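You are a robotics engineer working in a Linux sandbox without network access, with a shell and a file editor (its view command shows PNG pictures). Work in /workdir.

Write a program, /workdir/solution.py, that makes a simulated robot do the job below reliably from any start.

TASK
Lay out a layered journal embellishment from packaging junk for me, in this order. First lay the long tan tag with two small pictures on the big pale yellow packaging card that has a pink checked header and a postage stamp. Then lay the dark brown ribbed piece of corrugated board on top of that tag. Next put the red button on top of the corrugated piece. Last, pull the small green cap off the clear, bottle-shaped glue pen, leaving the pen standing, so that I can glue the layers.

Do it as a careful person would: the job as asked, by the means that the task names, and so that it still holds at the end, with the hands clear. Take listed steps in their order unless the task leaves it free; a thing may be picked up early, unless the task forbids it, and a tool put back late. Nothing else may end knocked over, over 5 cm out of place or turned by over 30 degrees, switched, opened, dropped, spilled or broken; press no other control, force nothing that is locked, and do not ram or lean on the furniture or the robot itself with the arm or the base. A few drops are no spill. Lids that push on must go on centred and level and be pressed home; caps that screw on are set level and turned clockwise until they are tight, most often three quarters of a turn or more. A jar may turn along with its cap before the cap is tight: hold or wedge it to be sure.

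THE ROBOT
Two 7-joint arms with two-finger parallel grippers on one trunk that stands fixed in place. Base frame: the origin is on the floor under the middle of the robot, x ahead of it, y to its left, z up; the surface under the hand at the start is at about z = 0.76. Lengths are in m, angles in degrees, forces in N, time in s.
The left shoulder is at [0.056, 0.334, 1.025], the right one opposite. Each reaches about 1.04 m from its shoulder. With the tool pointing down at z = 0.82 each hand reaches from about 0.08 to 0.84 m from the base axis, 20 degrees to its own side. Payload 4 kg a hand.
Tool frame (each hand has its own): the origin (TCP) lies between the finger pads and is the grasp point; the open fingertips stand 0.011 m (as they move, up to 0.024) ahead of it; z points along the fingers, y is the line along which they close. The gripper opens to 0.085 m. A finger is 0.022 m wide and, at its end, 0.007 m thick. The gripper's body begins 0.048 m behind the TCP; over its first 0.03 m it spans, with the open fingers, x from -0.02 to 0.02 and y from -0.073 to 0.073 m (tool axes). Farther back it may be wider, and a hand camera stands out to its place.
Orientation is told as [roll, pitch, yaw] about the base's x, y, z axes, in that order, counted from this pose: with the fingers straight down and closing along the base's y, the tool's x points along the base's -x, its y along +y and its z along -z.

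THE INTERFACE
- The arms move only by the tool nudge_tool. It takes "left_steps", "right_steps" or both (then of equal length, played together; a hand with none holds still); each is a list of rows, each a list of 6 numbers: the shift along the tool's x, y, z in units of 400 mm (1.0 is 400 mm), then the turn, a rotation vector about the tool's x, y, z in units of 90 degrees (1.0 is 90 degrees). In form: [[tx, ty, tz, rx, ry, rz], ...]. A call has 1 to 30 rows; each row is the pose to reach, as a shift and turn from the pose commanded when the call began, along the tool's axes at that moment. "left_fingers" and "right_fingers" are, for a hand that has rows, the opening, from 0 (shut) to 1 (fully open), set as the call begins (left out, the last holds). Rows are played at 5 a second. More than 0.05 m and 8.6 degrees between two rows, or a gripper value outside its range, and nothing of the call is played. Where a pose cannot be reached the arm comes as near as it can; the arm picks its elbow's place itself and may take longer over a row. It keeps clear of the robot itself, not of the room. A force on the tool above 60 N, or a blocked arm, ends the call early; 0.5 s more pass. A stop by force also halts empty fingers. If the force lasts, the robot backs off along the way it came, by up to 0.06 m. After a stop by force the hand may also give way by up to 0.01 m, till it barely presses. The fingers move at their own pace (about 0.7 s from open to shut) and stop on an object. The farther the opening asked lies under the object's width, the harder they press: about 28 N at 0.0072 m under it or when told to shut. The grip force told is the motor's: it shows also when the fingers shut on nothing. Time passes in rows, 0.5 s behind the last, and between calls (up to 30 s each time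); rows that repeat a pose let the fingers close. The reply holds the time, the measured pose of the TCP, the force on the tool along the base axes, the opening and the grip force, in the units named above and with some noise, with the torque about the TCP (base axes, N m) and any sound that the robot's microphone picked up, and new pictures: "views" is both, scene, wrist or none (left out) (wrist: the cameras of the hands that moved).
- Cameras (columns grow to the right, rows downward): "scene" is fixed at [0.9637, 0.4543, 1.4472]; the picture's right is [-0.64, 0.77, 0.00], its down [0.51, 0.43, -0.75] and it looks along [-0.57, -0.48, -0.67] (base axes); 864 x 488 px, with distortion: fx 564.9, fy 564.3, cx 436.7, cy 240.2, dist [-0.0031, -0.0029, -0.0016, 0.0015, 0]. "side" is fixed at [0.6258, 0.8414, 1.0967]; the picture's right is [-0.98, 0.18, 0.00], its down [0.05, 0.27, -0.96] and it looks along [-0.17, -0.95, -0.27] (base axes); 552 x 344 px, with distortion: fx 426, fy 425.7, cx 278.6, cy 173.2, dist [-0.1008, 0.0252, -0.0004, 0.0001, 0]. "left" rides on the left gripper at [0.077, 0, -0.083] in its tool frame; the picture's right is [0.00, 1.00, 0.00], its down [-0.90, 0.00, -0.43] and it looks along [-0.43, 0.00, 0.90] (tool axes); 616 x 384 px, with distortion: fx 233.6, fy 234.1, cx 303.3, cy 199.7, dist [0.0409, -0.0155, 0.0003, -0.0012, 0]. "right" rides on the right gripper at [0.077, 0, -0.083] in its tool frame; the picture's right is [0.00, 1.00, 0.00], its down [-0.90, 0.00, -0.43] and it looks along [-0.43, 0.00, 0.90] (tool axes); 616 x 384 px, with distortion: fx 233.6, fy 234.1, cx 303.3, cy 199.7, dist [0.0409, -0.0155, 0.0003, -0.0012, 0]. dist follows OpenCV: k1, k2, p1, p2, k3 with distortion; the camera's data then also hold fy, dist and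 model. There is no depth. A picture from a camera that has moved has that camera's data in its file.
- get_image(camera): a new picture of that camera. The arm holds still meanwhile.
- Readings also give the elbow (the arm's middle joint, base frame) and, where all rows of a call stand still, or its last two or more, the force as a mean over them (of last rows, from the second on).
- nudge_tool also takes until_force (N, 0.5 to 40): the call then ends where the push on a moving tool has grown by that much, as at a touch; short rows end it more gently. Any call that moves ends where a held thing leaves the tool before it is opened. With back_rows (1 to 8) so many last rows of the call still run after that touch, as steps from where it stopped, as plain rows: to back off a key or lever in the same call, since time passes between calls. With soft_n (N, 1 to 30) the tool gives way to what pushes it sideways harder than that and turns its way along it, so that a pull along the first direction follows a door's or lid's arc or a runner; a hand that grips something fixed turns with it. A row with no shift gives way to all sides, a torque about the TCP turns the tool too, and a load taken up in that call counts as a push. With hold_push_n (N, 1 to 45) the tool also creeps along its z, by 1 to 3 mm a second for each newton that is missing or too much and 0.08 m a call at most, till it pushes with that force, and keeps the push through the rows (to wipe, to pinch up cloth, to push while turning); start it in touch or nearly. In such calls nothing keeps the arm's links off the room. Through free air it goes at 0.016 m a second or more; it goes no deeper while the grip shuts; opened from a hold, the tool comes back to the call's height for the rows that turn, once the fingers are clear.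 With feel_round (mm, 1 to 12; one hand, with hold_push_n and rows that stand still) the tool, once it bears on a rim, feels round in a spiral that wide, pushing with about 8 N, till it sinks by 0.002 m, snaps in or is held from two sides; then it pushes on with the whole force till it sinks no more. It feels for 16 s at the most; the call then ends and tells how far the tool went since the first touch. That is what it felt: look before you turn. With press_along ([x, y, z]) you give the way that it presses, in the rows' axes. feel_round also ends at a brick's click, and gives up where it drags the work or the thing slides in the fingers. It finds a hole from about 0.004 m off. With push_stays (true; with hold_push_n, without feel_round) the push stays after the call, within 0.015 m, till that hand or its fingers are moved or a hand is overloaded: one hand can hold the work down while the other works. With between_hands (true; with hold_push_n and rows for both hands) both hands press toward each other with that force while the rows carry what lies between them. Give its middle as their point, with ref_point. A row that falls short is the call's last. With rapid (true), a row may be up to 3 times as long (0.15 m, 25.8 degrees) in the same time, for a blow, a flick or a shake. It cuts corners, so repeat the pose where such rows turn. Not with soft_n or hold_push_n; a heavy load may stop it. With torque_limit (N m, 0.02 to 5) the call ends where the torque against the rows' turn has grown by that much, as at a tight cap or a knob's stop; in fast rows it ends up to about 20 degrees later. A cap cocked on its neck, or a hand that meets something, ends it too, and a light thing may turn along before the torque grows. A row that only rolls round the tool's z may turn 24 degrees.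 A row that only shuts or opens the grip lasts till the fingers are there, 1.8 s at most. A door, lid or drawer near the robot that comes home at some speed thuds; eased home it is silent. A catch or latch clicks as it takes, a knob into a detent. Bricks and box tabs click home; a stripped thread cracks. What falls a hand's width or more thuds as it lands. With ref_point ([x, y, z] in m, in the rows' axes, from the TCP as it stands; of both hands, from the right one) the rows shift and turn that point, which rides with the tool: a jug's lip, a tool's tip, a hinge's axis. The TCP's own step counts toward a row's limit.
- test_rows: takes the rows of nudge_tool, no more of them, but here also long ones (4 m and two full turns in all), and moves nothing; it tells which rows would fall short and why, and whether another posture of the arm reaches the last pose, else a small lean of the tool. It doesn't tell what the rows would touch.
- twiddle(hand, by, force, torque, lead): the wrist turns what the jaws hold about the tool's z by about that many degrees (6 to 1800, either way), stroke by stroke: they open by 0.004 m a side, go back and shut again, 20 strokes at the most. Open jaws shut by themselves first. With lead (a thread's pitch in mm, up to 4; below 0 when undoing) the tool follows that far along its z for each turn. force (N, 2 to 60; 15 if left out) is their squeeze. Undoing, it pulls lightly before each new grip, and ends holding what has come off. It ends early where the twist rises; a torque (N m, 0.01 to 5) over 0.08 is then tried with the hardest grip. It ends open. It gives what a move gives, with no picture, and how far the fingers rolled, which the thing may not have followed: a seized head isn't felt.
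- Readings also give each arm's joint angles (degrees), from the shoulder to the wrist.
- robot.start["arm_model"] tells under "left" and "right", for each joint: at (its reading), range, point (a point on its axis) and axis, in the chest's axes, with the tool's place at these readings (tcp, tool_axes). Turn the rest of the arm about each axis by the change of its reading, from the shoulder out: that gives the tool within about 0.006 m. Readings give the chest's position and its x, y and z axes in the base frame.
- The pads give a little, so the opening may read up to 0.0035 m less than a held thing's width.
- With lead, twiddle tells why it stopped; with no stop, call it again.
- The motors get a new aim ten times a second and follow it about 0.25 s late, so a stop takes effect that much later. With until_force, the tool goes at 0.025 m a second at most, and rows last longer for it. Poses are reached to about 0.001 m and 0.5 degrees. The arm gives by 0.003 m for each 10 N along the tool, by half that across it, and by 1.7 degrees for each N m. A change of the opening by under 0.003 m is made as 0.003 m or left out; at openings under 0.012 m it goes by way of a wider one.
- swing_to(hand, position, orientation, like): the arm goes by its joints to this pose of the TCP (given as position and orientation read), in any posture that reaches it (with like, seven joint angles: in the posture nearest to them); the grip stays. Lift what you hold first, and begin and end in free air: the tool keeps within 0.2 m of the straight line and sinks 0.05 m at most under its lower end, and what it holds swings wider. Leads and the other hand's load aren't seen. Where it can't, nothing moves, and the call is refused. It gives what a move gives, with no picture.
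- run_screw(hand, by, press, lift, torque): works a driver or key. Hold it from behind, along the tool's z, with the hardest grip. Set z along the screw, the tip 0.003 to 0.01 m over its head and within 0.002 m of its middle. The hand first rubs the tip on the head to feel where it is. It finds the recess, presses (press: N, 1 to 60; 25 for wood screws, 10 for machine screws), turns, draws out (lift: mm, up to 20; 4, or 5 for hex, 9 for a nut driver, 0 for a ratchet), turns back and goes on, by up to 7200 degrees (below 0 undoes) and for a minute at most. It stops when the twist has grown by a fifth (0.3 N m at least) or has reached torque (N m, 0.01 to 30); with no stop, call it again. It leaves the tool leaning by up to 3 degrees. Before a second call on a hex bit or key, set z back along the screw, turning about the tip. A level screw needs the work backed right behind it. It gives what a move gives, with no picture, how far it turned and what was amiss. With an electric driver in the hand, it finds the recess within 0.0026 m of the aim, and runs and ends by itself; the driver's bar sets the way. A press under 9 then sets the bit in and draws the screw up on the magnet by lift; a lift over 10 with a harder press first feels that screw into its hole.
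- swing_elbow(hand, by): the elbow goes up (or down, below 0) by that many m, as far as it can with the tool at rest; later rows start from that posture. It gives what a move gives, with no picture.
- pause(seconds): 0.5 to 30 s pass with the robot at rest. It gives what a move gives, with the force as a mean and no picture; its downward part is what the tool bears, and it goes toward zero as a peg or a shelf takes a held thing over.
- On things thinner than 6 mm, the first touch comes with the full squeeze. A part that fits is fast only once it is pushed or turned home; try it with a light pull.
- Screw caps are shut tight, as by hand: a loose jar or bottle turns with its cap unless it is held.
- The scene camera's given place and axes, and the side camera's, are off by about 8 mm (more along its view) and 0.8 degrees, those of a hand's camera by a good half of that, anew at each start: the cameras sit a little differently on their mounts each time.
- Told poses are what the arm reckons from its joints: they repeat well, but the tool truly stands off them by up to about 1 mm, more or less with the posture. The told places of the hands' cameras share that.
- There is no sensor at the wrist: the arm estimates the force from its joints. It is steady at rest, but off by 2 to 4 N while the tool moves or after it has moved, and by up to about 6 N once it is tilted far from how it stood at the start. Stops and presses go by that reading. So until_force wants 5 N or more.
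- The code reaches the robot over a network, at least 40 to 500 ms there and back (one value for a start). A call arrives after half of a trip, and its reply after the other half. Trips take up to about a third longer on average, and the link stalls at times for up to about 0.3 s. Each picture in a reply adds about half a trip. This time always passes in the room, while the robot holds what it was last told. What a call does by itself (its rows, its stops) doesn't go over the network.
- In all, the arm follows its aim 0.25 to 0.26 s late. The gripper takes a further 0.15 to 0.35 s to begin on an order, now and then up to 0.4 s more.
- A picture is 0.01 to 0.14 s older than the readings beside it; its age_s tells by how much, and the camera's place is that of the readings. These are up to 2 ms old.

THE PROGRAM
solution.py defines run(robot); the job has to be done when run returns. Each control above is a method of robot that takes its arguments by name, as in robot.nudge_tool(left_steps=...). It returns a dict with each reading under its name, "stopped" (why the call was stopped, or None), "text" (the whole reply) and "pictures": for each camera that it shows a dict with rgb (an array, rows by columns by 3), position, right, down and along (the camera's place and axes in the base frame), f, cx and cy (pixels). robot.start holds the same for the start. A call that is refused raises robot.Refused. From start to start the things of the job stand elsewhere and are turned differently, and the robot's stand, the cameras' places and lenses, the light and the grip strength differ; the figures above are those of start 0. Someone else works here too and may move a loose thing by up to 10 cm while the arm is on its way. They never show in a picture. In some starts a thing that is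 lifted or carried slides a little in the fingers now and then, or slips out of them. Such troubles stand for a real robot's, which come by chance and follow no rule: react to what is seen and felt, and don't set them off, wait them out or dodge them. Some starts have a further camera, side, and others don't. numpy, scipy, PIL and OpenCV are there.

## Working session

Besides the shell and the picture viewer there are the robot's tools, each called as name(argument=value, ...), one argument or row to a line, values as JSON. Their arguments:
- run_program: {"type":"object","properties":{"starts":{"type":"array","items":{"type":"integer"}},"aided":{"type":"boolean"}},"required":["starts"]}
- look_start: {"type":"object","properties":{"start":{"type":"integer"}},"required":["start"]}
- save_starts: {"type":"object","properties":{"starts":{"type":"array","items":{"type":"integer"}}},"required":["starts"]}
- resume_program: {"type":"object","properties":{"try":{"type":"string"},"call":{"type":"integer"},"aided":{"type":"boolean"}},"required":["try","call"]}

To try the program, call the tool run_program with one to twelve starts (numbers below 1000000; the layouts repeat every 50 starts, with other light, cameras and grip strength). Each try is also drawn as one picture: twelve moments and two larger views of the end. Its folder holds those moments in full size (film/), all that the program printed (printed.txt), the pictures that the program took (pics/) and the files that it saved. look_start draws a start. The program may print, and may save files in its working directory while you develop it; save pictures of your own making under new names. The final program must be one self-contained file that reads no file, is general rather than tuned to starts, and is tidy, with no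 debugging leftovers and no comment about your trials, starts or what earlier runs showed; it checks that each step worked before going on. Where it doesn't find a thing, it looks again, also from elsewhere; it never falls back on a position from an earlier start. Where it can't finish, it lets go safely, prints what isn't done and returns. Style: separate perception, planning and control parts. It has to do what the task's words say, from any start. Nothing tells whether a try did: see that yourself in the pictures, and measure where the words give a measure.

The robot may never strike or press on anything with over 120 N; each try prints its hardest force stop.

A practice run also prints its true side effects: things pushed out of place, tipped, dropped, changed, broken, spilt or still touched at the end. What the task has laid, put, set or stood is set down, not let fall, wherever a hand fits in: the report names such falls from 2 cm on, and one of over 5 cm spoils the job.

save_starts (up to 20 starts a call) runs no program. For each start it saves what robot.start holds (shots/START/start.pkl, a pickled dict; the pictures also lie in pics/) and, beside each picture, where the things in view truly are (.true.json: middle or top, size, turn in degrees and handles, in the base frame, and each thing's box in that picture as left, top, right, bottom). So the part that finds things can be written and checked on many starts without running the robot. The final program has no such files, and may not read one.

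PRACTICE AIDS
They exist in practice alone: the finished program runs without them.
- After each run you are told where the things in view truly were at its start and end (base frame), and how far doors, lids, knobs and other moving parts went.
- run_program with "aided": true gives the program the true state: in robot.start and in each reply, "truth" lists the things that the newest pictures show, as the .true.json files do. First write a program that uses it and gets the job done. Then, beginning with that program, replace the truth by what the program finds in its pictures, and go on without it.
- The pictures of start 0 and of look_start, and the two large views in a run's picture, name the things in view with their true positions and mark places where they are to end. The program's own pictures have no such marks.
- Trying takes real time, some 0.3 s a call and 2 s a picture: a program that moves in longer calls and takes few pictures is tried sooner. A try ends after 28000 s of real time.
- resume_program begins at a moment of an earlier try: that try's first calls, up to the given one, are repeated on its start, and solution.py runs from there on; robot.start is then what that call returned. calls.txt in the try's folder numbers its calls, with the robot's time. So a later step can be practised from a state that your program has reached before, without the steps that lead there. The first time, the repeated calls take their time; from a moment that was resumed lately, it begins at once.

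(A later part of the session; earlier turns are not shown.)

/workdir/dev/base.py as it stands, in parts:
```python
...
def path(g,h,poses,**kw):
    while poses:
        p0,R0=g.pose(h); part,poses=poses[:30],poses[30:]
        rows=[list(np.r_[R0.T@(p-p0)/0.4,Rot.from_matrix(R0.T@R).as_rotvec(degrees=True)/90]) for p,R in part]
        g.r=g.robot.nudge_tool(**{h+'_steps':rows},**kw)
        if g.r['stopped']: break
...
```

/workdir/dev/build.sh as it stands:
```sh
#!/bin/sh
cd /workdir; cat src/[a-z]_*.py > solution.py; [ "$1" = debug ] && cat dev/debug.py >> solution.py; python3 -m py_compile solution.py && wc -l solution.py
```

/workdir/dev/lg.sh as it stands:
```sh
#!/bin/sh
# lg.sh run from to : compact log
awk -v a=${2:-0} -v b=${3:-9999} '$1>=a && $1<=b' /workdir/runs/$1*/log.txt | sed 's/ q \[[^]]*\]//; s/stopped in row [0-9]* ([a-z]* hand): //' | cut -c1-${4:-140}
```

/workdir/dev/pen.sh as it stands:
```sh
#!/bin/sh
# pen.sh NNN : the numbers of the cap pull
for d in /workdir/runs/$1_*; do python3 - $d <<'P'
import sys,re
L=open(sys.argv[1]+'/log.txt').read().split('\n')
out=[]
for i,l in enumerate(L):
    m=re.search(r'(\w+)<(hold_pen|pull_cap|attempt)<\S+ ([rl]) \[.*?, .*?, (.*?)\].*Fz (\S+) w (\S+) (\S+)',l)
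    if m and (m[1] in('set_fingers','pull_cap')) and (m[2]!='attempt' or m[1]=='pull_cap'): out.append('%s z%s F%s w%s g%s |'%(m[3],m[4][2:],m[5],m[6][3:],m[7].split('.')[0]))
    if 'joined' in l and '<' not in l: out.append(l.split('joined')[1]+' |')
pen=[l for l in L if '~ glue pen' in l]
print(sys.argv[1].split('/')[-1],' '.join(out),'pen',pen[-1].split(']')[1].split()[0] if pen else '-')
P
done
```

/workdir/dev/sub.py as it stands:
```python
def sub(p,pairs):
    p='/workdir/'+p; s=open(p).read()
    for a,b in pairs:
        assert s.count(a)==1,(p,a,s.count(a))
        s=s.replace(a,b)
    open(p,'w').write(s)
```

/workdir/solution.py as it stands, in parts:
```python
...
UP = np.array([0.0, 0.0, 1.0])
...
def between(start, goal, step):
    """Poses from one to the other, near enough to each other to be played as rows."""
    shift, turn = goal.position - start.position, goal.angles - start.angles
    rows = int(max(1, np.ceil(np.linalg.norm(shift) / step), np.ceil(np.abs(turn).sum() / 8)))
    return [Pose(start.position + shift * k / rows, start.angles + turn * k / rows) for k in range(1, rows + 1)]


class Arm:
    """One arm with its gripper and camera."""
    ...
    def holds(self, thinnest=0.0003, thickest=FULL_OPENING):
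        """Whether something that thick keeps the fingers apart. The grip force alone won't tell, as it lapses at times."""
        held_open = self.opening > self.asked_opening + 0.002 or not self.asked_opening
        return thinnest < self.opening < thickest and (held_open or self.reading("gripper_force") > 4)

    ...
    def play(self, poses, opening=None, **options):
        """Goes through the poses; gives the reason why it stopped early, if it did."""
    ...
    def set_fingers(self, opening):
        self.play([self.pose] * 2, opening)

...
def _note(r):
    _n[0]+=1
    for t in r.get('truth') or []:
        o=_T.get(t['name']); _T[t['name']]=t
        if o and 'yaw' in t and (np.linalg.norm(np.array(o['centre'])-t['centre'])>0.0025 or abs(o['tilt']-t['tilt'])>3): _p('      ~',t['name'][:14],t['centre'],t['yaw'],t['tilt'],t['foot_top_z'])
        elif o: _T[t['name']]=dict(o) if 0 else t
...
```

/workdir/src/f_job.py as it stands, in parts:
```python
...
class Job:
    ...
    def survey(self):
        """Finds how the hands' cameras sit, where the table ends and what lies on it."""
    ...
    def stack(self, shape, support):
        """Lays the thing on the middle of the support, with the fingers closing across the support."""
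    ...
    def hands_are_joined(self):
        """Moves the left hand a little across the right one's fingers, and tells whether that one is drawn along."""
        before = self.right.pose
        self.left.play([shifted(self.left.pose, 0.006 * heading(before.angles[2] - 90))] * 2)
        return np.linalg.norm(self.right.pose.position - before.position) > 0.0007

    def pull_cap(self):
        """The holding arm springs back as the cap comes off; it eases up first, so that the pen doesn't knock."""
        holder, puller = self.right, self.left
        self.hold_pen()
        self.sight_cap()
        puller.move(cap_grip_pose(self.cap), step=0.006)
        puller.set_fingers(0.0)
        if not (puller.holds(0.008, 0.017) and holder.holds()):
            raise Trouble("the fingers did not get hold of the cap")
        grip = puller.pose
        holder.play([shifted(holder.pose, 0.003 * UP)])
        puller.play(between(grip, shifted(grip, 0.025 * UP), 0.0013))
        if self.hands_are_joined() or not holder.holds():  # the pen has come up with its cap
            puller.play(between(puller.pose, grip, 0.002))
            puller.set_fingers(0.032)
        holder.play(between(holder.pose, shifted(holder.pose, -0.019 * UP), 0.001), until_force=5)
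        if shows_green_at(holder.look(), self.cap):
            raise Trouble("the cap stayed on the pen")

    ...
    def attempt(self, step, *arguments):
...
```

run_program(
  starts=[7,69,19,61],
  aided=true,
)

```text
start 7: the program ran to its end; ended at 351 s after 171 calls; force stops 0; side effects: none; picture: runs/042_start7/film.png
truly, at the start (base frame, m): finished kraft tag middle [0.532, -0.2, 0.761], turned 56.0 degrees; cream hang card with a checked header middle [0.777, 0.145, 0.762], turned -85.0 degrees; piece of inked corrugated board middle [0.558, -0.068, 0.761], turned -62.0 degrees; red button middle [0.611, 0.058, 0.761], turned 123.0 degrees; glue pen middle [0.836, 0.032, 0.818], turned -116.0 degrees; blue button middle [0.565, 0.27, 0.761], turned -90.0 degrees; strip of white gauze middle [0.695, -0.28, 0.761], its own corners [[0.673, -0.21, 0.761], [0.681, -0.355, 0.76], [0.717, -0.353, 0.76], [0.707, -0.207, 0.762]], 96% lying open; blue side tab of the game carton middle [0.767, 0.269, 0.772], turned to -0.0 degrees (shut -5.0, open 150.0); barcode flap of the game carton middle [0.739, 0.352, 0.772], turned to -0.0 degrees (shut -5.0, open 150.0); cap of the glue pen middle [0.835, 0.031, 0.871], turned -116.0 degrees; plain white card middle [0.803, 0.157, 0.76], turned -97.0 degrees; short white slip of paper middle [0.65, -0.45, 0.76], its own corners [[0.641, -0.439, 0.76], [0.657, -0.461, 0.76], [0.662, -0.458, 0.76], [0.662, -0.458, 0.76]], 100% lying open; stapler arm middle [0.78, -0.028, 0.774], turned to -0.0 degrees (shut 0.0, open 7.0); windmill postage stamp middle [0.853, 0.177, 0.763], turned -86.0 degrees; staple magazine middle [0.777, -0.05, 0.774], turned to -0.0 degrees (shut 0.0, open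 4.0); strip of peeled liner middle [0.8, -0.18, 0.76], turned -90.0 degrees
truly, at the end (base frame, m): finished kraft tag middle [0.761, 0.148, 0.762], turned -173.0 degrees; cream hang card with a checked header middle [0.777, 0.145, 0.762], turned -85.0 degrees; piece of inked corrugated board middle [0.764, 0.153, 0.764], turned -71.0 degrees; red button middle [0.762, 0.148, 0.767], turned 156.0 degrees; glue pen middle [0.836, 0.031, 0.818], turned -116.0 degrees; blue button middle [0.565, 0.27, 0.761], turned -90.0 degrees; short white slip of paper middle [0.65, -0.45, 0.76], its own corners [[0.641, -0.439, 0.76], [0.657, -0.461, 0.76], [0.662, -0.458, 0.76], [0.662, -0.458, 0.76]], 100% lying open; strip of white gauze middle [0.695, -0.28, 0.761], its own corners [[0.673, -0.21, 0.761], [0.681, -0.355, 0.76], [0.717, -0.353, 0.76], [0.707, -0.207, 0.762]], 96% lying open; barcode flap of the game carton middle [0.739, 0.352, 0.771], turned to -0.6 degrees (shut -5.0, open 150.0); long white offcut middle [0.774, 0.436, 0.76], turned -89.0 degrees; blank manila tag middle [0.76, 0.55, 0.76], turned -84.0 degrees
truly, parts that move: blue side tab of the game carton turns from -5 (shut) to 150 (open) degrees: -0 at the start, -0.3 to -0 on the way, -0.3 at the end; barcode flap of the game carton turns from -5 (shut) to 150 (open) degrees: -0 at the start, -0.6 to -0 on the way, -0.6 at the end; stapler arm turns from 0 (shut) to 7 (open) degrees: -0 at the start, -0 to -0 on the way, -0 at the end; staple magazine turns from 0 (shut) to 4 (open) degrees: -0 at the start, -0 to -0 on the way, -0 at the end; punch lever turns from 0 (shut) to 22 (open) degrees: -0 at the start, -0 to -0 on the way, -0 at the end; narrow dust flap of the white box turns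 from 155 (shut) to 0 (open) degrees: -0 at the start, -0 to -0 on the way, -0 at the end
Done: looking over the table.
Done: laying the tag on the card.
Done: laying the corrugated piece on the tag.
Done: putting the red button on the piece.
Done: pulling the cap off the glue pen.
Done: setting the cap down.
Done: checking the layers and clearing the hands.

start 69: the program ran to its end; ended at 362 s after 171 calls; force stops 0; side effects: none; picture: runs/042_start69/film.png
truly, at the start (base frame, m): finished kraft tag middle [0.532, -0.283, 0.761], turned 75.0 degrees; cream hang card with a checked header middle [0.777, 0.145, 0.762], turned -85.0 degrees; piece of inked corrugated board middle [0.433, 0.27, 0.761], turned 6.0 degrees; red button middle [0.442, 0.012, 0.761], turned -82.0 degrees; glue pen middle [0.836, 0.032, 0.818], turned -116.0 degrees; blue button middle [0.565, 0.27, 0.761], turned -90.0 degrees; barcode flap of the game carton middle [0.739, 0.352, 0.772], turned to -0.0 degrees (shut -5.0, open 150.0); blue side tab of the game carton middle [0.767, 0.269, 0.772], turned to -0.0 degrees (shut -5.0, open 150.0); plain white card middle [0.803, 0.157, 0.76], turned -97.0 degrees; cap of the glue pen middle [0.835, 0.031, 0.871], turned -116.0 degrees; long white offcut middle [0.774, 0.436, 0.76], turned -89.0 degrees; strip of white gauze middle [0.695, -0.28, 0.761], its own corners [[0.673, -0.21, 0.761], [0.681, -0.355, 0.76], [0.717, -0.353, 0.76], [0.707, -0.207, 0.762]], 96% lying open; windmill postage stamp middle [0.853, 0.177, 0.763], turned -86.0 degrees
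truly, at the end (base frame, m): finished kraft tag middle [0.761, 0.145, 0.762], turned -174.0 degrees; cream hang card with a checked header middle [0.777, 0.145, 0.762], turned -85.0 degrees; piece of inked corrugated board middle [0.766, 0.141, 0.764], turned 110.0 degrees; red button middle [0.769, 0.147, 0.767], turned -36.0 degrees; glue pen middle [0.836, 0.031, 0.818], turned -116.0 degrees; blue button middle [0.565, 0.27, 0.761], turned -90.0 degrees; short white slip of paper middle [0.65, -0.45, 0.76], its own corners [[0.641, -0.439, 0.76], [0.657, -0.461, 0.76], [0.662, -0.458, 0.76], [0.662, -0.458, 0.76]], 100% lying open; strip of white gauze middle [0.695, -0.28, 0.761], its own corners [[0.673, -0.21, 0.761], [0.681, -0.355, 0.76], [0.717, -0.353, 0.76], [0.707, -0.207, 0.762]], 96% lying open; barcode flap of the game carton middle [0.739, 0.352, 0.771], turned to -0.6 degrees (shut -5.0, open 150.0); long white offcut middle [0.774, 0.436, 0.76], turned -89.0 degrees; blank manila tag middle [0.76, 0.55, 0.76], turned -84.0 degrees
truly, parts that move: barcode flap of the game carton turns from -5 (shut) to 150 (open) degrees: -0 at the start, -0.6 to -0 on the way, -0.6 at the end; blue side tab of the game carton turns from -5 (shut) to 150 (open) degrees: -0 at the start, -0.3 to -0 on the way, -0.3 at the end; punch lever turns from 0 (shut) to 22 (open) degrees: -0 at the start, -0 to -0 on the way, -0 at the end; staple magazine turns from 0 (shut) to 4 (open) degrees: -0 at the start, -0 to -0 on the way, -0 at the end; stapler arm turns from 0 (shut) to 7 (open) degrees: -0 at the start, -0 to -0 on the way, -0 at the end; narrow dust flap of the white box turns from 155 (shut) to 0 (open) degrees: -0 at the start, -0 to -0 on the way,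 -0 at the end
Done: looking over the table.
Done: laying the tag on the card.
Done: laying the corrugated piece on the tag.
Done: putting the red button on the piece.
Done: pulling the cap off the glue pen.
Done: setting the cap down.
Done: checking the layers and clearing the hands.

start 19: the program ran to its end; ended at 417 s after 189 calls; force stops 0; side effects: none; picture: runs/042_start19/film.png
truly, at the start (base frame, m): finished kraft tag middle [0.532, -0.283, 0.761], turned 75.0 degrees; cream hang card with a checked header middle [0.777, 0.145, 0.762], turned -85.0 degrees; piece of inked corrugated board middle [0.433, 0.27, 0.761], turned 6.0 degrees; red button middle [0.442, 0.012, 0.761], turned -82.0 degrees; glue pen middle [0.836, 0.032, 0.818], turned -116.0 degrees; strip of white gauze middle [0.695, -0.28, 0.761], its own corners [[0.673, -0.21, 0.761], [0.681, -0.355, 0.76], [0.717, -0.353, 0.76], [0.707, -0.207, 0.762]], 96% lying open; rose-gold stapler middle [0.779, -0.061, 0.774], turned 13.0 degrees; staple magazine middle [0.777, -0.05, 0.774], turned to -0.0 degrees (shut 0.0, open 4.0); stapler arm middle [0.78, -0.028, 0.774], turned to -0.0 degrees (shut 0.0, open 7.0); strip of peeled liner middle [0.8, -0.18, 0.76], turned -90.0 degrees; blue button middle [0.565, 0.27, 0.761], turned -90.0 degrees; cap of the glue pen middle [0.835, 0.031, 0.871], turned -116.0 degrees; short white slip of paper middle [0.65, -0.45, 0.76], its own corners [[0.641, -0.439, 0.76], [0.657, -0.461, 0.76], [0.662, -0.458, 0.76], [0.662, -0.458, 0.76]], 100% lying open; brown kraft card middle [0.81, -0.039, 0.76], turned -56.0 degrees; pale yellow card middle [0.872, -0.128, 0.76], turned -96.0 degrees
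truly, at the end (base frame, m): finished kraft tag middle [0.764, 0.143, 0.762], turned -173.0 degrees; cream hang card with a checked header middle [0.777, 0.145, 0.762], turned -85.0 degrees; piece of inked corrugated board middle [0.766, 0.139, 0.764], turned 110.0 degrees; red button middle [0.767, 0.145, 0.767], turned -73.0 degrees; glue pen middle [0.836, 0.031, 0.818], turned -116.0 degrees; blue button middle [0.565, 0.27, 0.761], turned -90.0 degrees; short white slip of paper middle [0.65, -0.45, 0.76], its own corners [[0.641, -0.439, 0.76], [0.657, -0.461, 0.76], [0.662, -0.458, 0.76], [0.662, -0.458, 0.76]], 100% lying open; strip of white gauze middle [0.695, -0.28, 0.761], its own corners [[0.673, -0.21, 0.761], [0.681, -0.355, 0.76], [0.717, -0.353, 0.76], [0.707, -0.207, 0.762]], 96% lying open; barcode flap of the game carton middle [0.738, 0.352, 0.771], turned to -0.7 degrees (shut -5.0, open 150.0); long white offcut middle [0.774, 0.436, 0.76], turned -89.0 degrees; blank manila tag middle [0.76, 0.55, 0.76], turned -84.0 degrees
truly, parts that move: staple magazine turns from 0 (shut) to 4 (open) degrees: -0 at the start, -0 to -0 on the way, -0 at the end; stapler arm turns from 0 (shut) to 7 (open) degrees: -0 at the start, -0 to -0 on the way, -0 at the end; barcode flap of the game carton turns from -5 (shut) to 150 (open) degrees: -0 at the start, -0.7 to -0 on the way, -0.7 at the end; punch lever turns from 0 (shut) to 22 (open) degrees: -0 at the start, -0 to -0 on the way, -0 at the end; blue side tab of the game carton turns from -5 (shut) to 150 (open) degrees: -0 at the start, -0.3 to -0 on the way, -0.3 at the end; narrow dust flap of the white box turns from 155 (shut) to 0 (open) degrees: -0 at the start, -0 to -0 on the way,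 -0 at the end
Done: looking over the table.
Done: laying the tag on the card.
Done: laying the corrugated piece on the tag.
Trouble: the left hand fell short: stopped in row 9 (left hand): the held thing left the tool; the commanded pose is now the measured one.
Done: putting the red button on the piece.
Done: pulling the cap off the glue pen.
Done: setting the cap down.
Done: checking the layers and clearing the hands.

start 61: the program ran to its end; ended at 389 s after 182 calls; force stops 0; side effects: none; picture: runs/042_start61/film.png
truly, at the start (base frame, m): finished kraft tag middle [0.49, -0.142, 0.761], turned -45.0 degrees; cream hang card with a checked header middle [0.677, 0.145, 0.762], turned -85.0 degrees; piece of inked corrugated board middle [0.402, 0.162, 0.761], turned -133.0 degrees; red button middle [0.42, 0.255, 0.761], turned 147.0 degrees; glue pen middle [0.736, 0.032, 0.818], turned -116.0 degrees; blue button middle [0.465, 0.27, 0.761], turned -90.0 degrees; strip of white gauze middle [0.595, -0.28, 0.761], its own corners [[0.573, -0.21, 0.761], [0.581, -0.355, 0.76], [0.617, -0.353, 0.76], [0.607, -0.206, 0.762]], 96% lying open; barcode flap of the game carton middle [0.639, 0.352, 0.772], turned to -0.0 degrees (shut -5.0, open 150.0); blue side tab of the game carton middle [0.667, 0.269, 0.772], turned to -0.0 degrees (shut -5.0, open 150.0); strip of peeled liner middle [0.7, -0.18, 0.76], turned -90.0 degrees; rose-gold stapler middle [0.679, -0.061, 0.774], turned 13.0 degrees; staple magazine middle [0.677, -0.05, 0.774], turned to -0.0 degrees (shut 0.0, open 4.0); stapler arm middle [0.68, -0.028, 0.774], turned to -0.0 degrees (shut 0.0, open 7.0); cap of the glue pen middle [0.735, 0.031, 0.871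], turned -116.0 degrees; short white slip of paper middle [0.55, -0.45, 0.76], its own corners [[0.541, -0.439, 0.76], [0.557, -0.461, 0.76], [0.562, -0.458, 0.76], [0.562, -0.458, 0.76]], 100% lying open; brown kraft card middle [0.71, -0.039, 0.76], turned -56.0 degrees
truly, at the end (base frame, m): finished kraft tag middle [0.679, 0.147, 0.763], turned 7.0 degrees; cream hang card with a checked header middle [0.677, 0.145, 0.762], turned -85.0 degrees; piece of inked corrugated board middle [0.674, 0.154, 0.764], turned -70.0 degrees; red button middle [0.671, 0.147, 0.767], turned 168.0 degrees; glue pen middle [0.736, 0.032, 0.818], turned -116.0 degrees; short white slip of paper middle [0.55, -0.45, 0.76], its own corners [[0.541, -0.439, 0.76], [0.557, -0.461, 0.76], [0.562, -0.458, 0.76], [0.562, -0.458, 0.76]], 100% lying open; blue button middle [0.465, 0.27, 0.761], turned -90.0 degrees; barcode flap of the game carton middle [0.639, 0.352, 0.771], turned to -0.6 degrees (shut -5.0, open 150.0); strip of white gauze middle [0.595, -0.28, 0.761], its own corners [[0.573, -0.21, 0.761], [0.581, -0.355, 0.76], [0.617, -0.353, 0.76], [0.607, -0.206, 0.762]], 96% lying open; long white offcut middle [0.674, 0.436, 0.76], turned -89.0 degrees; blank manila tag middle [0.66, 0.55, 0.76], turned -84.0 degrees; blue side tab of the game carton middle [0.667, 0.269, 0.771], turned to -0.3 degrees (shut -5.0, open 150.0); punch lever middle [0.755, -0.37, 0.81], turned to -0.0 degrees (shut 0.0, open 22.0); one-hole punch middle [0.74, -0.37, 0.78], turned -90.0 degrees
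truly, parts that move: barcode flap of the game carton turns from -5 (shut) to 150 (open) degrees: -0 at the start, -0.6 to -0 on the way, -0.6 at the end; blue side tab of the game carton turns from -5 (shut) to 150 (open) degrees: -0 at the start, -0.3 to -0 on the way, -0.3 at the end; staple magazine turns from 0 (shut) to 4 (open) degrees: -0 at the start, -0 to -0 on the way, -0 at the end; stapler arm turns from 0 (shut) to 7 (open) degrees: -0 at the start, -0 to -0 on the way, -0 at the end; punch lever turns from 0 (shut) to 22 (open) degrees: -0 at the start, -0 to -0 on the way, -0 at the end; narrow dust flap of the white box turns from 155 (shut) to 0 (open) degrees: -0 at the start, -0 to -0 on the way, -0 at the end
Done: looking over the table.
Done: laying the tag on the card.
Trouble: the left hand fell short: stopped in row 8 (left hand): the held thing left the tool; the commanded pose is now the measured one.
Done: laying the corrugated piece on the tag.
Done: putting the red button on the piece.
Done: pulling the cap off the glue pen.
Done: setting the cap down.
Done: checking the layers and clearing the hands.
```

```bash
cd /workdir; dev/pen.sh 042; grep -h likeness runs/042_*/log.txt; d=runs/042_start7; n=$(grep -n "hold_pen" $d/log.txt | head -1 | cut -d: -f1); tail -n +$n $d/log.txt | sed 's/ q \[[^]]*\]//; s/stopped in row [0-9]* ([a-z]* hand): //' | cut -c1-120 | head -34
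```

```text
042_start19 r z8431 F0.1 w264 g20 | l z8877 F3.5 w123 g20 | r z8444 F-5.4 w264 g21 | l z9102 F-0.4 w123 g20 |  0.1 | r z8433 F1.9 w264 g20 | pen -116.0
042_start61 r z8427 F1.2 w267 g39 | l z8862 F1.9 w124 g40 | r z844 F-2.1 w267 g39 | l z9102 F0.5 w124 g39 |  0.0 | r z8427 F3.5 w267 g40 | pen -116.0
042_start69 r z8427 F-1.0 w264 g24 | l z8873 F1.6 w123 g24 | r z8437 F-4.3 w264 g24 | l z911 F-0.2 w123 g24 |  0.1 | r z8426 F0.5 w264 g24 | pen -116.0
042_start7 r z8428 F-0.5 w263 g22 | l z8864 F2.4 w122 g22 | r z8444 F-3.3 w263 g22 | l z9098 F-0.4 w122 g22 |  0.1 | r z8428 F1.3 w263 g22 | pen -116.0
176    likeness 0.9704036712646484
169    likeness 0.981024444103241
158    likeness 0.9875282645225525
158    likeness 0.9675321578979492
131 t286 move<travel<hold_pen r [0.8004, -0.04, 0.9404] [0, 70, -116] Fz -0.5 w 0.0623 0.0 
132 t288 move<hold_pen<pull_cap r [0.8076, -0.0226, 0.8638] [0, 70, -116] Fz 0.9 w 0.0623 0.0 
133 t293 move<travel<hold_pen l [0.793, 0.0903, 0.9485] [0, 45, 125] Fz 0.7 w 0.0317 0.0 
135    find cap [0.8354, 0.0317, 0.8713] err [0.4, 0.7, 0.3]
136 t295 move<hold_pen<pull_cap r [0.8326, 0.0285, 0.8427] [0, 70, -116] Fz 0.4 w 0.0623 0.1 
137 t296 move<hold_pen<pull_cap l [0.8149, 0.0627, 0.9138] [0, 45, 125] Fz 1.0 w 0.0317 0.0 
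139    find cap [0.8354, 0.0316, 0.8713] err [0.4, 0.6, 0.3]
140 t298 set_fingers<hold_pen<pull_cap r [0.8326, 0.028, 0.8428] [0, 70, -116] Fz -0.5 w 0.0263 22.8 
142    find cap [0.8342, 0.0323, 0.8713] err [0.2, 0.3, 0.3]
143 t301 move<pull_cap<attempt l [0.8295, 0.0392, 0.8867] [0, 45, 125] Fz 2.3 w 0.0317 0.1 
144 t302 set_fingers<pull_cap<attempt l [0.8294, 0.0394, 0.8864] [0, 45, 125] Fz 2.4 w 0.0122 22.7 
145 t303 pull_cap<attempt<run r [0.8329, 0.0276, 0.8444] [0, 70, -116] Fz -3.3 w 0.0263 22.8 
146 t308 pull_cap<attempt<run l [0.8291, 0.0392, 0.9098] [0, 45, 125] Fz -0.4 w 0.0122 22.8 
146       ~ cap of the glu [0.834, 0.032, 0.894] -118.0 2 [0.885, 0.904]
147 t308 hands_are_joined<_j<pull_cap l [0.8236, 0.0421, 0.9094] [0, 45, 125] Fz 1.7 w 0.0122 23.3 
147       ~ cap of the glu [0.829, 0.034, 0.894] -118.0 2 [0.885, 0.904]
147    joined 0.1
148 t311 pull_cap<attempt<run r [0.8334, 0.0278, 0.8428] [0, 70, -116] Fz 1.3 w 0.0263 22.6 the force on the tool change
148       ~ glue pen [0.836, 0.032, 0.818] -116.0 1 [0.761, 0.875]
149 >> Done: pulling the cap off the glue pen.
150 t314 move<lower_cap<put_cap_down l [0.6354, 0.0369, 0.8153] [0, 45, 125] Fz -0.6 w 0.0122 22.9 
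150       ~ cap of the glu [0.64, 0.029, 0.8] -118.0 1 [0.79, 0.809]
151 t316 touch_down<lower_cap<put_cap_down l [0.6353, 0.0375, 0.7918] [0, 45, 125] Fz 0.7 w 0.0122 22.8 
151       ~ cap of the glu [0.64, 0.03, 0.776] -118.0 2 [0.767, 0.786]
152 t318 touch_down<lower_cap<put_cap_down l [0.6354, 0.0371, 0.7851] [0, 45, 125] Fz 1.3 w 0.0122 22.6 the force on the
152       ~ cap of the glu [0.64, 0.029, 0.769] -118.0 1 [0.76, 0.779]
153 t319 set_fingers<lower_cap<put_cap_down l [0.6354, 0.037, 0.7851] [0, 45, 125] Fz 0.7 w 0.0302 0.0 
154 t321 move<lower_cap<put_cap_down l [0.6186, 0.0603, 0.8437] [0, 45, 125] Fz -0.9 w 0.0302 0.0 
155 t323 set_fingers<release_pen<put_cap_down r [0.8334, 0.0277, 0.8428] [0, 70, -116] Fz 0.4 w 0.0619 0.1 
156 t325 move<release_pen<put_cap_down r [0.8171, -0.006, 0.8565] [0, 70, -116] Fz -0.1 w 0.0619 0.2 
157 t326 move<release_pen<put_cap_down r [0.8074, -0.0232, 0.8638] [0, 70, -116] Fz 1.8 w 0.0619 0.0 
158    likeness 0.9675321578979492
159 t328 park<free_arm<look_over r [0.4994, -0.024, 0.9703] [0, 70, -116] Fz 0.0 w 0.0619 0.1 
160 t334 swing<park<free_arm r [0.4004, -0.44, 1.0003] [0, 0, -120] Fz 1.6 w 0.0619 0.0 
```

View /workdir/runs/042_start7/film.png

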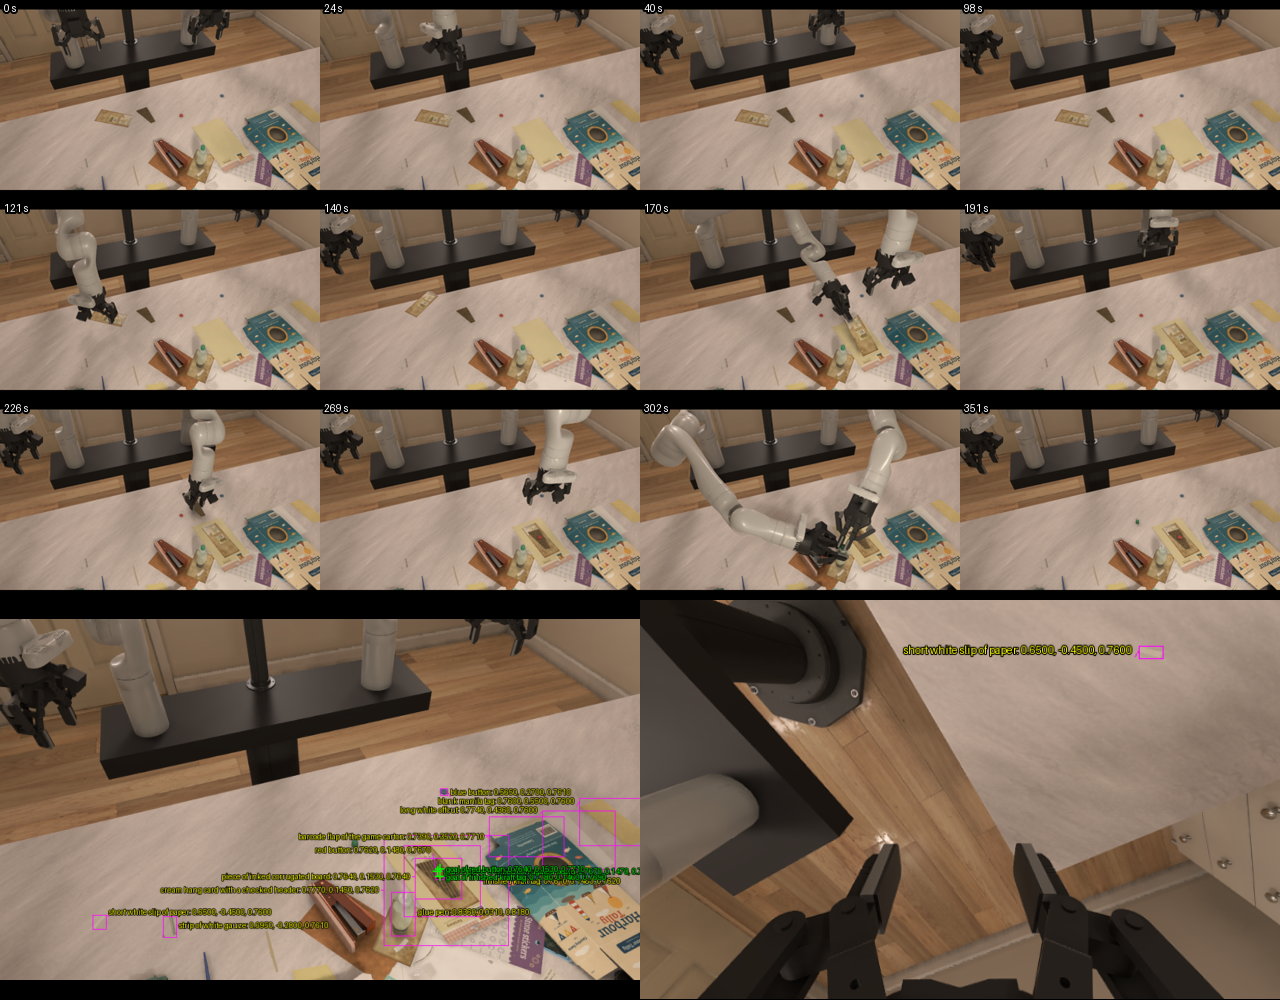

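```bash
cd /workdir; python3 - <<'E'
import sys,re; sys.path.insert(0,'dev')
from sub import sub
sub('src/f_job.py',[
("        grip = puller.pose\n","        grip, width = puller.pose, holder.opening\n"),
("if self.hands_are_joined() or not holder.holds():  # the pen has come up with its cap","if self.hands_are_joined() or abs(holder.opening - width) > 0.0015:  # the pen has come up with its cap"),
])
E
dev/build.sh debug; cat > dev/e18.py <<'E'
_play=Arm.play; _k=[0]
def _pl(self,poses,opening=None,**o):
    if self.side=='left' and len(poses)==20 and _ins.stack(0)[1].function=='pull_cap':
        _k[0]+=1
        if _k[0]==1:
            job.right.set_fingers(0.036); r=_play(self,poses,opening,**o); job.right.set_fingers(0.012); return r
        if _k[0]==2: return _play(self,poses[:7],opening,**o)
        if _k[0]==3:
            job.right.set_fingers(0.036); _play(self,poses[:5]); job.right.set_fingers(0.012); return _play(self,poses[5:])
    return _play(self,poses,opening,**o)
Arm.play=_pl
def run(robot):
    global job
    _note(robot.start); _n[0]=0
    job=Job(robot); job.left.yaw_guide=120; job.right.yaw_guide=-120
    job.survey(); job.attempt(job.pull_cap); job.attempt(job.put_cap_down); job.attempt(job.finish)
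E
cat dev/e18.py >> solution.py; dev/lg.sh 042_start7 126 131
```

```text
1601 solution.py
126 t276 move<travel<views_from l [0.6363, 0.0156, 1.0055] [0, 3, 100] Fz -0.5 w 0.085 0.0 
128 t278 move<travel<views_from l [0.7283, 0.0977, 1.0001] [-8, 5, 100] Fz -0.5 w 0.085 0.0 
129    find cap [0.835, 0.0318, 0.8713] err [-0.0, 0.8, 0.3]
130 t282 swing<park<free_arm l [0.3992, 0.44, 1.0002] [0, 0, 120] Fz 0.0 w 0.085 0.0 
131 t286 move<travel<hold_pen r [0.8004, -0.04, 0.9404] [0, 70, -116] Fz -0.5 w 0.0623 0.0 
```

resume_program(
  try="042_start7",
  call=130,
  aided=true,
)

```text
start 7: the program ran to its end; ended at 574 s after 147 calls; force stops 0; side effects: none; picture: runs/043_start7/film.png
truly, at the start (base frame, m): finished kraft tag middle [0.532, -0.2, 0.761], turned 56.0 degrees; cream hang card with a checked header middle [0.777, 0.145, 0.762], turned -85.0 degrees; piece of inked corrugated board middle [0.558, -0.068, 0.761], turned -62.0 degrees; red button middle [0.611, 0.058, 0.761], turned 123.0 degrees; glue pen middle [0.836, 0.032, 0.818], turned -116.0 degrees; blue button middle [0.565, 0.27, 0.761], turned -90.0 degrees; strip of white gauze middle [0.695, -0.28, 0.761], its own corners [[0.673, -0.21, 0.761], [0.681, -0.355, 0.76], [0.717, -0.353, 0.76], [0.707, -0.207, 0.762]], 96% lying open; blue side tab of the game carton middle [0.767, 0.269, 0.772], turned to -0.0 degrees (shut -5.0, open 150.0); barcode flap of the game carton middle [0.739, 0.352, 0.772], turned to -0.0 degrees (shut -5.0, open 150.0); cap of the glue pen middle [0.835, 0.031, 0.871], turned -116.0 degrees; plain white card middle [0.803, 0.157, 0.76], turned -97.0 degrees; short white slip of paper middle [0.65, -0.45, 0.76], its own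 corners [[0.641, -0.439, 0.76], [0.657, -0.461, 0.76], [0.662, -0.458, 0.76], [0.662, -0.458, 0.76]], 100% lying open; stapler arm middle [0.78, -0.028, 0.774], turned to -0.0 degrees (shut 0.0, open 7.0); windmill postage stamp middle [0.853, 0.177, 0.763], turned -86.0 degrees; staple magazine middle [0.777, -0.05, 0.774], turned to -0.0 degrees (shut 0.0, open 4.0); strip of peeled liner middle [0.8, -0.18, 0.76], turned -90.0 degrees
truly, at the end (base frame, m): finished kraft tag middle [0.761, 0.147, 0.762], turned -173.0 degrees; cream hang card with a checked header middle [0.777, 0.145, 0.762], turned -85.0 degrees; piece of inked corrugated board middle [0.764, 0.153, 0.764], turned -71.0 degrees; red button middle [0.762, 0.148, 0.767], turned 156.0 degrees; glue pen middle [0.83, 0.03, 0.818], turned -123.0 degrees; blue button middle [0.565, 0.27, 0.761], turned -90.0 degrees; short white slip of paper middle [0.65, -0.45, 0.76], its own corners [[0.641, -0.439, 0.76], [0.657, -0.461, 0.76], [0.662, -0.458, 0.76], [0.662, -0.458, 0.76]], 100% lying open; strip of white gauze middle [0.695, -0.28, 0.761], its own corners [[0.673, -0.21, 0.761], [0.681, -0.355, 0.76], [0.717, -0.353, 0.76], [0.707, -0.207, 0.762]], 96% lying open; barcode flap of the game carton middle [0.739, 0.352, 0.771], turned to -1.1 degrees (shut -5.0, open 150.0); long white offcut middle [0.774, 0.436, 0.76], turned -89.0 degrees; blank manila tag middle [0.76, 0.55, 0.76], turned -84.0 degrees
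truly, parts that move: blue side tab of the game carton turns from -5 (shut) to 150 (open) degrees: -0 at the start, -0.5 to -0 on the way, -0.5 at the end; barcode flap of the game carton turns from -5 (shut) to 150 (open) degrees: -0 at the start, -1.1 to -0 on the way, -1.1 at the end; stapler arm turns from 0 (shut) to 7 (open) degrees: -0 at the start, -0 to -0 on the way, -0 at the end; staple magazine turns from 0 (shut) to 4 (open) degrees: -0 at the start, -0 to -0 on the way, -0 at the end; punch lever turns from 0 (shut) to 22 (open) degrees: -0 at the start, -0 to -0 on the way, -0 at the end; narrow dust flap of the white box turns from 155 (shut) to 0 (open) degrees: -0 at the start, -0 to -0 on the way, -0 at the end
Trouble: the cap stayed on the pen.
Trouble: the cap stayed on the pen.
```

```bash
cd /workdir; grep -E "_pl|joined|~ glue|~ cap|pull_cap<att|>>|likeness" runs/043_start7/log.txt | grep -v "hold_pen" | sed 's/ q \[[^]]*\]//; s/stopped in row [0-9]* ([a-z]* hand): //' | cut -c1-105 | head -70
```

```text
  1 t284 _pl<move<travel r [0.5195, -0.2817, 0.9975] [0, 0, -90] Fz 1.1 w 0.0853 0.1 
  3 t286 _pl<move<travel r [0.5029, -0.0935, 0.9169] [0, 0, -130] Fz 1.8 w 0.0853 0.0 
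  5 t289 _pl<move<travel r [0.3865, -0.1607, 0.9874] [0, 0, 180] Fz 1.5 w 0.0853 0.1 
  7 t292 _pl<move<travel r [0.4726, -0.0935, 0.8473] [0, 0, 120] Fz 1.0 w 0.0853 0.1 
  9 t298 _pl<park<free_arm r [0.4721, -0.0933, 0.9701] [0, 0, 120] Fz 0.3 w 0.0853 0.2 
 11 t309 _pl<move<travel l [0.5203, 0.2816, 0.9973] [0, 0, 90] Fz 0.5 w 0.085 0.1 
 13 t311 _pl<move<travel l [0.5025, 0.0928, 0.917] [0, 0, 130] Fz -2.0 w 0.085 0.2 
 15 t314 _pl<move<travel l [0.3863, 0.1608, 0.9875] [0, 0, -180] Fz -0.6 w 0.085 0.0 
 17 t316 _pl<move<travel l [0.4739, 0.0944, 0.8482] [0, 0, -120] Fz -0.6 w 0.085 0.1 
 19 t326 _pl<move<travel l [0.6679, 0.1451, 0.9854] [0, 0, 170] Fz -1.1 w 0.085 0.1 
 21 t329 _pl<move<travel l [0.7154, 0.068, 1.0014] [-8, 6, 100] Fz 0.6 w 0.085 0.0 
 23 t331 _pl<move<travel l [0.6332, 0.0145, 1.0068] [0, 1, 100] Fz 0.0 w 0.085 0.0 
 25 t362 _pl<move<travel l [0.6378, 0.0141, 1.005] [0, 3, 100] Fz -0.3 w 0.085 0.0 
 27 t364 _pl<move<travel l [0.7289, 0.0978, 1.0005] [-8, 6, 100] Fz -0.8 w 0.085 0.0 
 30 t372 _pl<move<travel r [0.7985, -0.0399, 0.9387] [0, 70, -116] Fz 0.7 w 0.0623 0.0 
 32 t378 _pl<move<travel l [0.7942, 0.0908, 0.951] [0, 45, 125] Fz 1.0 w 0.0317 0.0 
 42 t386 _pl<move<pull_cap l [0.8294, 0.0387, 0.886] [0, 45, 125] Fz 0.4 w 0.0317 0.1 
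 43 t388 _pl<set_fingers<pull_cap l [0.8295, 0.0391, 0.8862] [0, 45, 125] Fz 0.0 w 0.0122 23.2 
 44 t388 _pl<pull_cap<attempt r [0.8327, 0.0278, 0.8437] [-1, 70, -117] Fz -2.5 w 0.0263 23.0 
 45 t390 _pl<set_fingers<_pl r [0.8336, 0.0284, 0.8458] [-1, 70, -117] Fz -0.8 w 0.036 0.1 
 46 t394 _pl<pull_cap<attempt l [0.8292, 0.0389, 0.9113] [0, 45, 125] Fz -1.1 w 0.0122 23.2 
 46       ~ glue pen [0.835, 0.032, 0.843] -118.0 0 [0.786, 0.9]
 46       ~ cap of the glu [0.834, 0.031, 0.896] -118.0 0 [0.886, 0.905]
 47 t396 _pl<set_fingers<_pl r [0.8335, 0.0284, 0.8455] [-1, 70, -117] Fz -0.4 w 0.0288 21.9 
 48 t397 _pl<hands_are_joined<_j l [0.8256, 0.0419, 0.911] [0, 45, 125] Fz 1.1 w 0.0122 22.6 
 48       ~ glue pen [0.832, 0.034, 0.843] -118.0 2 [0.785, 0.9]
 48       ~ cap of the glu [0.831, 0.034, 0.896] -119.0 2 [0.886, 0.905]
 48    joined 3.7
 49 t400 _pl<pull_cap<attempt l [0.8294, 0.0374, 0.8975] [0, 46, 125] Fz 13.1 w 0.0122 22.7 
 49       ~ glue pen [0.833, 0.032, 0.83] -119.0 4 [0.771, 0.888]
 49       ~ cap of the glu [0.835, 0.029, 0.882] -120.0 4 [0.872, 0.892]
 50 t401 _pl<set_fingers<pull_cap l [0.8286, 0.0387, 0.8855] [0, 45, 125] Fz -0.2 w 0.0324 0.0 
 50       ~ glue pen [0.835, 0.031, 0.841] -120.0 9 [0.782, 0.901]
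 50       ~ cap of the glu [0.834, 0.023, 0.893] -121.0 9 [0.883, 0.904]
 51 t406 _pl<pull_cap<attempt r [0.8329, 0.0282, 0.827] [-1, 70, -117] Fz -0.4 w 0.0284 22.8 
 51       ~ glue pen [0.835, 0.031, 0.822] -120.0 8 [0.762, 0.881]
 51       ~ cap of the glu [0.834, 0.024, 0.874] -121.0 8 [0.864, 0.885]
 52 >> Trouble: the cap stayed on the pen.
 53 t409 _pl<withdraw<attempt l [0.8075, 0.068, 0.9367] [0, 45, 125] Fz 1.2 w 0.0324 0.1 
 54 t411 _pl<park<withdraw l [0.5004, 0.0678, 0.9701] [0, 45, 125] Fz 2.1 w 0.032 0.0 
 56 t417 _pl<set_fingers<release_pen r [0.8329, 0.0282, 0.8269] [-1, 70, -117] Fz 0.7 w 0.0619 0.1 
 56       ~ glue pen [0.832, 0.032, 0.818] -127.0 2 [0.761, 0.875]
 56       ~ cap of the glu [0.831, 0.031, 0.871] -128.0 2 [0.862, 0.881]
 57 t419 _pl<move<release_pen r [0.8169, -0.0053, 0.8408] [-1, 70, -117] Fz -0.6 w 0.0619 0.0 
 58 t420 _pl<move<release_pen r [0.8081, -0.0235, 0.8631] [0, 70, -116] Fz -0.2 w 0.0619 0.0 
 59    likeness 0.9243797063827515
 60 t423 _pl<withdraw<attempt r [0.7878, -0.0661, 0.8955] [1, 70, -115] Fz 0.8 w 0.0619 0.1 
 61 t425 _pl<park<withdraw r [0.5001, -0.066, 0.9699] [0, 70, -116] Fz -0.5 w 0.0619 0.0 
 63 t435 _pl<move<travel l [0.6374, 0.0104, 1.0049] [0, 2, 100] Fz 1.3 w 0.085 0.1 
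 65 t437 _pl<move<travel l [0.7293, 0.0984, 1.0002] [-8, 5, 100] Fz -0.1 w 0.085 0.1 
 68 t445 _pl<move<travel r [0.7938, -0.0384, 0.9409] [0, 70, -116] Fz -1.1 w 0.0619 0.1 
 70 t451 _pl<move<travel l [0.79, 0.092, 0.9498] [0, 45, 125] Fz 0.4 w 0.032 0.0 
 77       ~ glue pen [0.83, 0.034, 0.818] -127.0 2 [0.761, 0.876]
 77       ~ cap of the glu [0.828, 0.033, 0.871] -128.0 2 [0.862, 0.881]
 80 t459 _pl<move<pull_cap l [0.8234, 0.0415, 0.8851] [0, 45, 125] Fz 0.6 w 0.032 0.0 
 81 t461 _pl<set_fingers<pull_cap l [0.8236, 0.0415, 0.8865] [0, 45, 125] Fz 1.6 w 0.0122 22.7 
 82 t461 _pl<pull_cap<attempt r [0.8276, 0.0286, 0.8441] [-1, 70, -117] Fz -3.8 w 0.0263 22.4 
 83 t463 _pl<pull_cap<attempt l [0.8241, 0.0418, 0.8915] [0, 45, 125] Fz -1.0 w 0.0122 22.9 
 83       ~ glue pen [0.83, 0.033, 0.823] -125.0 2 [0.766, 0.88]
 83       ~ cap of the glu [0.829, 0.034, 0.876] -125.0 1 [0.867, 0.886]
 84 t464 _pl<hands_are_joined<_j l [0.8204, 0.0444, 0.8922] [0, 45, 125] Fz -1.5 w 0.0122 22.7 
 84       ~ glue pen [0.828, 0.036, 0.824] -124.0 2 [0.766, 0.881]
 84       ~ cap of the glu [0.826, 0.037, 0.877] -124.0 2 [0.867, 0.886]
 84    joined 4.6
 85 t466 _pl<pull_cap<attempt l [0.8229, 0.0416, 0.8892] [0, 45, 125] Fz 2.7 w 0.0122 22.6 
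 85       ~ glue pen [0.83, 0.033, 0.821] -125.0 2 [0.763, 0.879]
 85       ~ cap of the glu [0.828, 0.034, 0.874] -124.0 3 [0.864, 0.883]
 86 t467 _pl<set_fingers<pull_cap l [0.821, 0.0417, 0.8875] [0, 45, 125] Fz 2.0 w 0.032 0.1 
 87 t470 _pl<pull_cap<attempt r [0.829, 0.0294, 0.8433] [-1, 70, -116] Fz -0.2 w 0.0263 23.5 the force on
 87       ~ glue pen [0.831, 0.033, 0.818] -124.0 2 [0.761, 0.876]
```

```bash
cd /workdir; dev/lg.sh 043_start7 114 132 110 | grep -v find; python3 - <<'E'
import sys,re; sys.path.insert(0,'dev')
from sub import sub
sub('src/f_job.py',[
("            puller.play(between(puller.pose, grip, 0.002))\n",""),
("-0.019 * UP), 0.001), until_force=5)","-0.029 * UP), 0.0015), until_force=5)"),
])
E
dev/build.sh debug; cat dev/e18.py >> solution.py
```

```text
116 t522 _pl<move<pull_cap l [0.823, 0.0392, 0.8858] [0, 45, 125] Fz 3.4 w 0.0317 0.0 
117 t524 _pl<set_fingers<pull_cap l [0.8232, 0.0393, 0.8863] [0, 45, 124] Fz 2.7 w 0.0122 22.4 
118 t524 _pl<pull_cap<attempt r [0.827, 0.0274, 0.8442] [0, 70, -116] Fz -3.4 w 0.0263 23.0 
119 t526 _pl<set_fingers<_pl r [0.8274, 0.0276, 0.8464] [0, 70, -116] Fz 0.7 w 0.036 0.1 
120 t527 _pl<pull_cap<attempt l [0.8235, 0.0391, 0.8921] [0, 45, 125] Fz -0.3 w 0.0122 22.1 
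120       ~ glue pen [0.83, 0.031, 0.824] -124.0 1 [0.767, 0.881]
120       ~ cap of the glu [0.829, 0.031, 0.877] -123.0 1 [0.867, 0.886]
121 t529 _pl<set_fingers<_pl r [0.8273, 0.0275, 0.846] [0, 70, -116] Fz 0.4 w 0.0266 23.2 
122 t532 _pl<pull_cap<attempt l [0.8235, 0.0395, 0.9119] [-1, 45, 124] Fz -2.2 w 0.0122 22.7 
122       ~ cap of the glu [0.829, 0.032, 0.896] -123.0 1 [0.887, 0.906]
123 t533 _pl<hands_are_joined<_j l [0.8169, 0.0419, 0.9105] [-1, 45, 124] Fz 0.1 w 0.0122 22.7 
123       ~ cap of the glu [0.822, 0.034, 0.895] -123.0 1 [0.886, 0.905]
123    joined 0.1
124 t536 _pl<pull_cap<attempt r [0.8277, 0.0274, 0.8405] [0, 70, -116] Fz 0.7 w 0.0266 22.9 the force on the t
124       ~ glue pen [0.83, 0.031, 0.818] -123.0 1 [0.761, 0.875]
126 t540 _pl<move<lower_cap l [0.6355, 0.0376, 0.8146] [0, 45, 125] Fz 0.2 w 0.0122 23.0 
126       ~ cap of the glu [0.641, 0.03, 0.799] -123.0 1 [0.79, 0.809]
127 t541 _pl<touch_down<lower_cap l [0.6359, 0.0371, 0.7929] [0, 45, 125] Fz 1.2 w 0.0122 23.1 
127       ~ cap of the glu [0.641, 0.029, 0.777] -123.0 1 [0.768, 0.787]
128 t543 _pl<touch_down<lower_cap l [0.6355, 0.0371, 0.7849] [0, 45, 125] Fz 2.5 w 0.0122 22.7 the force on th
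128       ~ cap of the glu [0.641, 0.029, 0.77] -123.0 1 [0.76, 0.779]
129 t545 _pl<set_fingers<lower_cap l [0.6355, 0.0371, 0.7849] [0, 45, 125] Fz 1.6 w 0.0299 0.1 
130 t547 _pl<move<lower_cap l [0.6193, 0.0599, 0.843] [0, 45, 125] Fz 0.7 w 0.0299 0.0 
131 t548 _pl<set_fingers<release_pen r [0.8277, 0.0273, 0.8405] [0, 70, -116] Fz 1.2 w 0.0623 0.0 
132 t550 _pl<move<release_pen r [0.811, -0.0065, 0.854] [0, 70, -116] Fz -0.3 w 0.0623 0.1 
1600 solution.py
```

resume_program(
  try="042_start7",
  call=130,
  aided=true,
)

```text
start 7: the program ran to its end; ended at 573 s after 145 calls; force stops 0; side effects: none; picture: runs/044_start7/film.png
truly, at the start (base frame, m): finished kraft tag middle [0.532, -0.2, 0.761], turned 56.0 degrees; cream hang card with a checked header middle [0.777, 0.145, 0.762], turned -85.0 degrees; piece of inked corrugated board middle [0.558, -0.068, 0.761], turned -62.0 degrees; red button middle [0.611, 0.058, 0.761], turned 123.0 degrees; glue pen middle [0.836, 0.032, 0.818], turned -116.0 degrees; blue button middle [0.565, 0.27, 0.761], turned -90.0 degrees; strip of white gauze middle [0.695, -0.28, 0.761], its own corners [[0.673, -0.21, 0.761], [0.681, -0.355, 0.76], [0.717, -0.353, 0.76], [0.707, -0.207, 0.762]], 96% lying open; blue side tab of the game carton middle [0.767, 0.269, 0.772], turned to -0.0 degrees (shut -5.0, open 150.0); barcode flap of the game carton middle [0.739, 0.352, 0.772], turned to -0.0 degrees (shut -5.0, open 150.0); cap of the glue pen middle [0.835, 0.031, 0.871], turned -116.0 degrees; plain white card middle [0.803, 0.157, 0.76], turned -97.0 degrees; short white slip of paper middle [0.65, -0.45, 0.76], its own corners [[0.641, -0.439, 0.76], [0.657, -0.461, 0.76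], [0.662, -0.458, 0.76], [0.662, -0.458, 0.76]], 100% lying open; stapler arm middle [0.78, -0.028, 0.774], turned to -0.0 degrees (shut 0.0, open 7.0); windmill postage stamp middle [0.853, 0.177, 0.763], turned -86.0 degrees; staple magazine middle [0.777, -0.05, 0.774], turned to -0.0 degrees (shut 0.0, open 4.0); strip of peeled liner middle [0.8, -0.18, 0.76], turned -90.0 degrees
truly, at the end (base frame, m): finished kraft tag middle [0.761, 0.148, 0.762], turned -173.0 degrees; cream hang card with a checked header middle [0.777, 0.145, 0.762], turned -85.0 degrees; piece of inked corrugated board middle [0.764, 0.153, 0.764], turned -71.0 degrees; red button middle [0.762, 0.148, 0.767], turned 156.0 degrees; glue pen middle [0.837, 0.033, 0.818], turned -119.0 degrees; blue button middle [0.565, 0.27, 0.761], turned -90.0 degrees; short white slip of paper middle [0.65, -0.45, 0.76], its own corners [[0.641, -0.439, 0.76], [0.657, -0.461, 0.76], [0.662, -0.458, 0.76], [0.662, -0.458, 0.76]], 100% lying open; strip of white gauze middle [0.695, -0.28, 0.761], its own corners [[0.673, -0.21, 0.761], [0.681, -0.355, 0.76], [0.717, -0.353, 0.76], [0.707, -0.207, 0.762]], 96% lying open; barcode flap of the game carton middle [0.739, 0.352, 0.771], turned to -1.2 degrees (shut -5.0, open 150.0); long white offcut middle [0.774, 0.436, 0.76], turned -89.0 degrees; blank manila tag middle [0.76, 0.55, 0.76], turned -84.0 degrees
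truly, parts that move: blue side tab of the game carton turns from -5 (shut) to 150 (open) degrees: -0 at the start, -0.5 to -0 on the way, -0.5 at the end; barcode flap of the game carton turns from -5 (shut) to 150 (open) degrees: -0 at the start, -1.2 to -0 on the way, -1.2 at the end; stapler arm turns from 0 (shut) to 7 (open) degrees: -0 at the start, -0 to -0 on the way, -0 at the end; staple magazine turns from 0 (shut) to 4 (open) degrees: -0 at the start, -0 to -0 on the way, -0 at the end; punch lever turns from 0 (shut) to 22 (open) degrees: -0 at the start, -0 to -0 on the way, -0 at the end; narrow dust flap of the white box turns from 155 (shut) to 0 (open) degrees: -0 at the start, -0 to -0 on the way, -0 at the end
Trouble: the cap stayed on the pen.
Trouble: the cap stayed on the pen.
```

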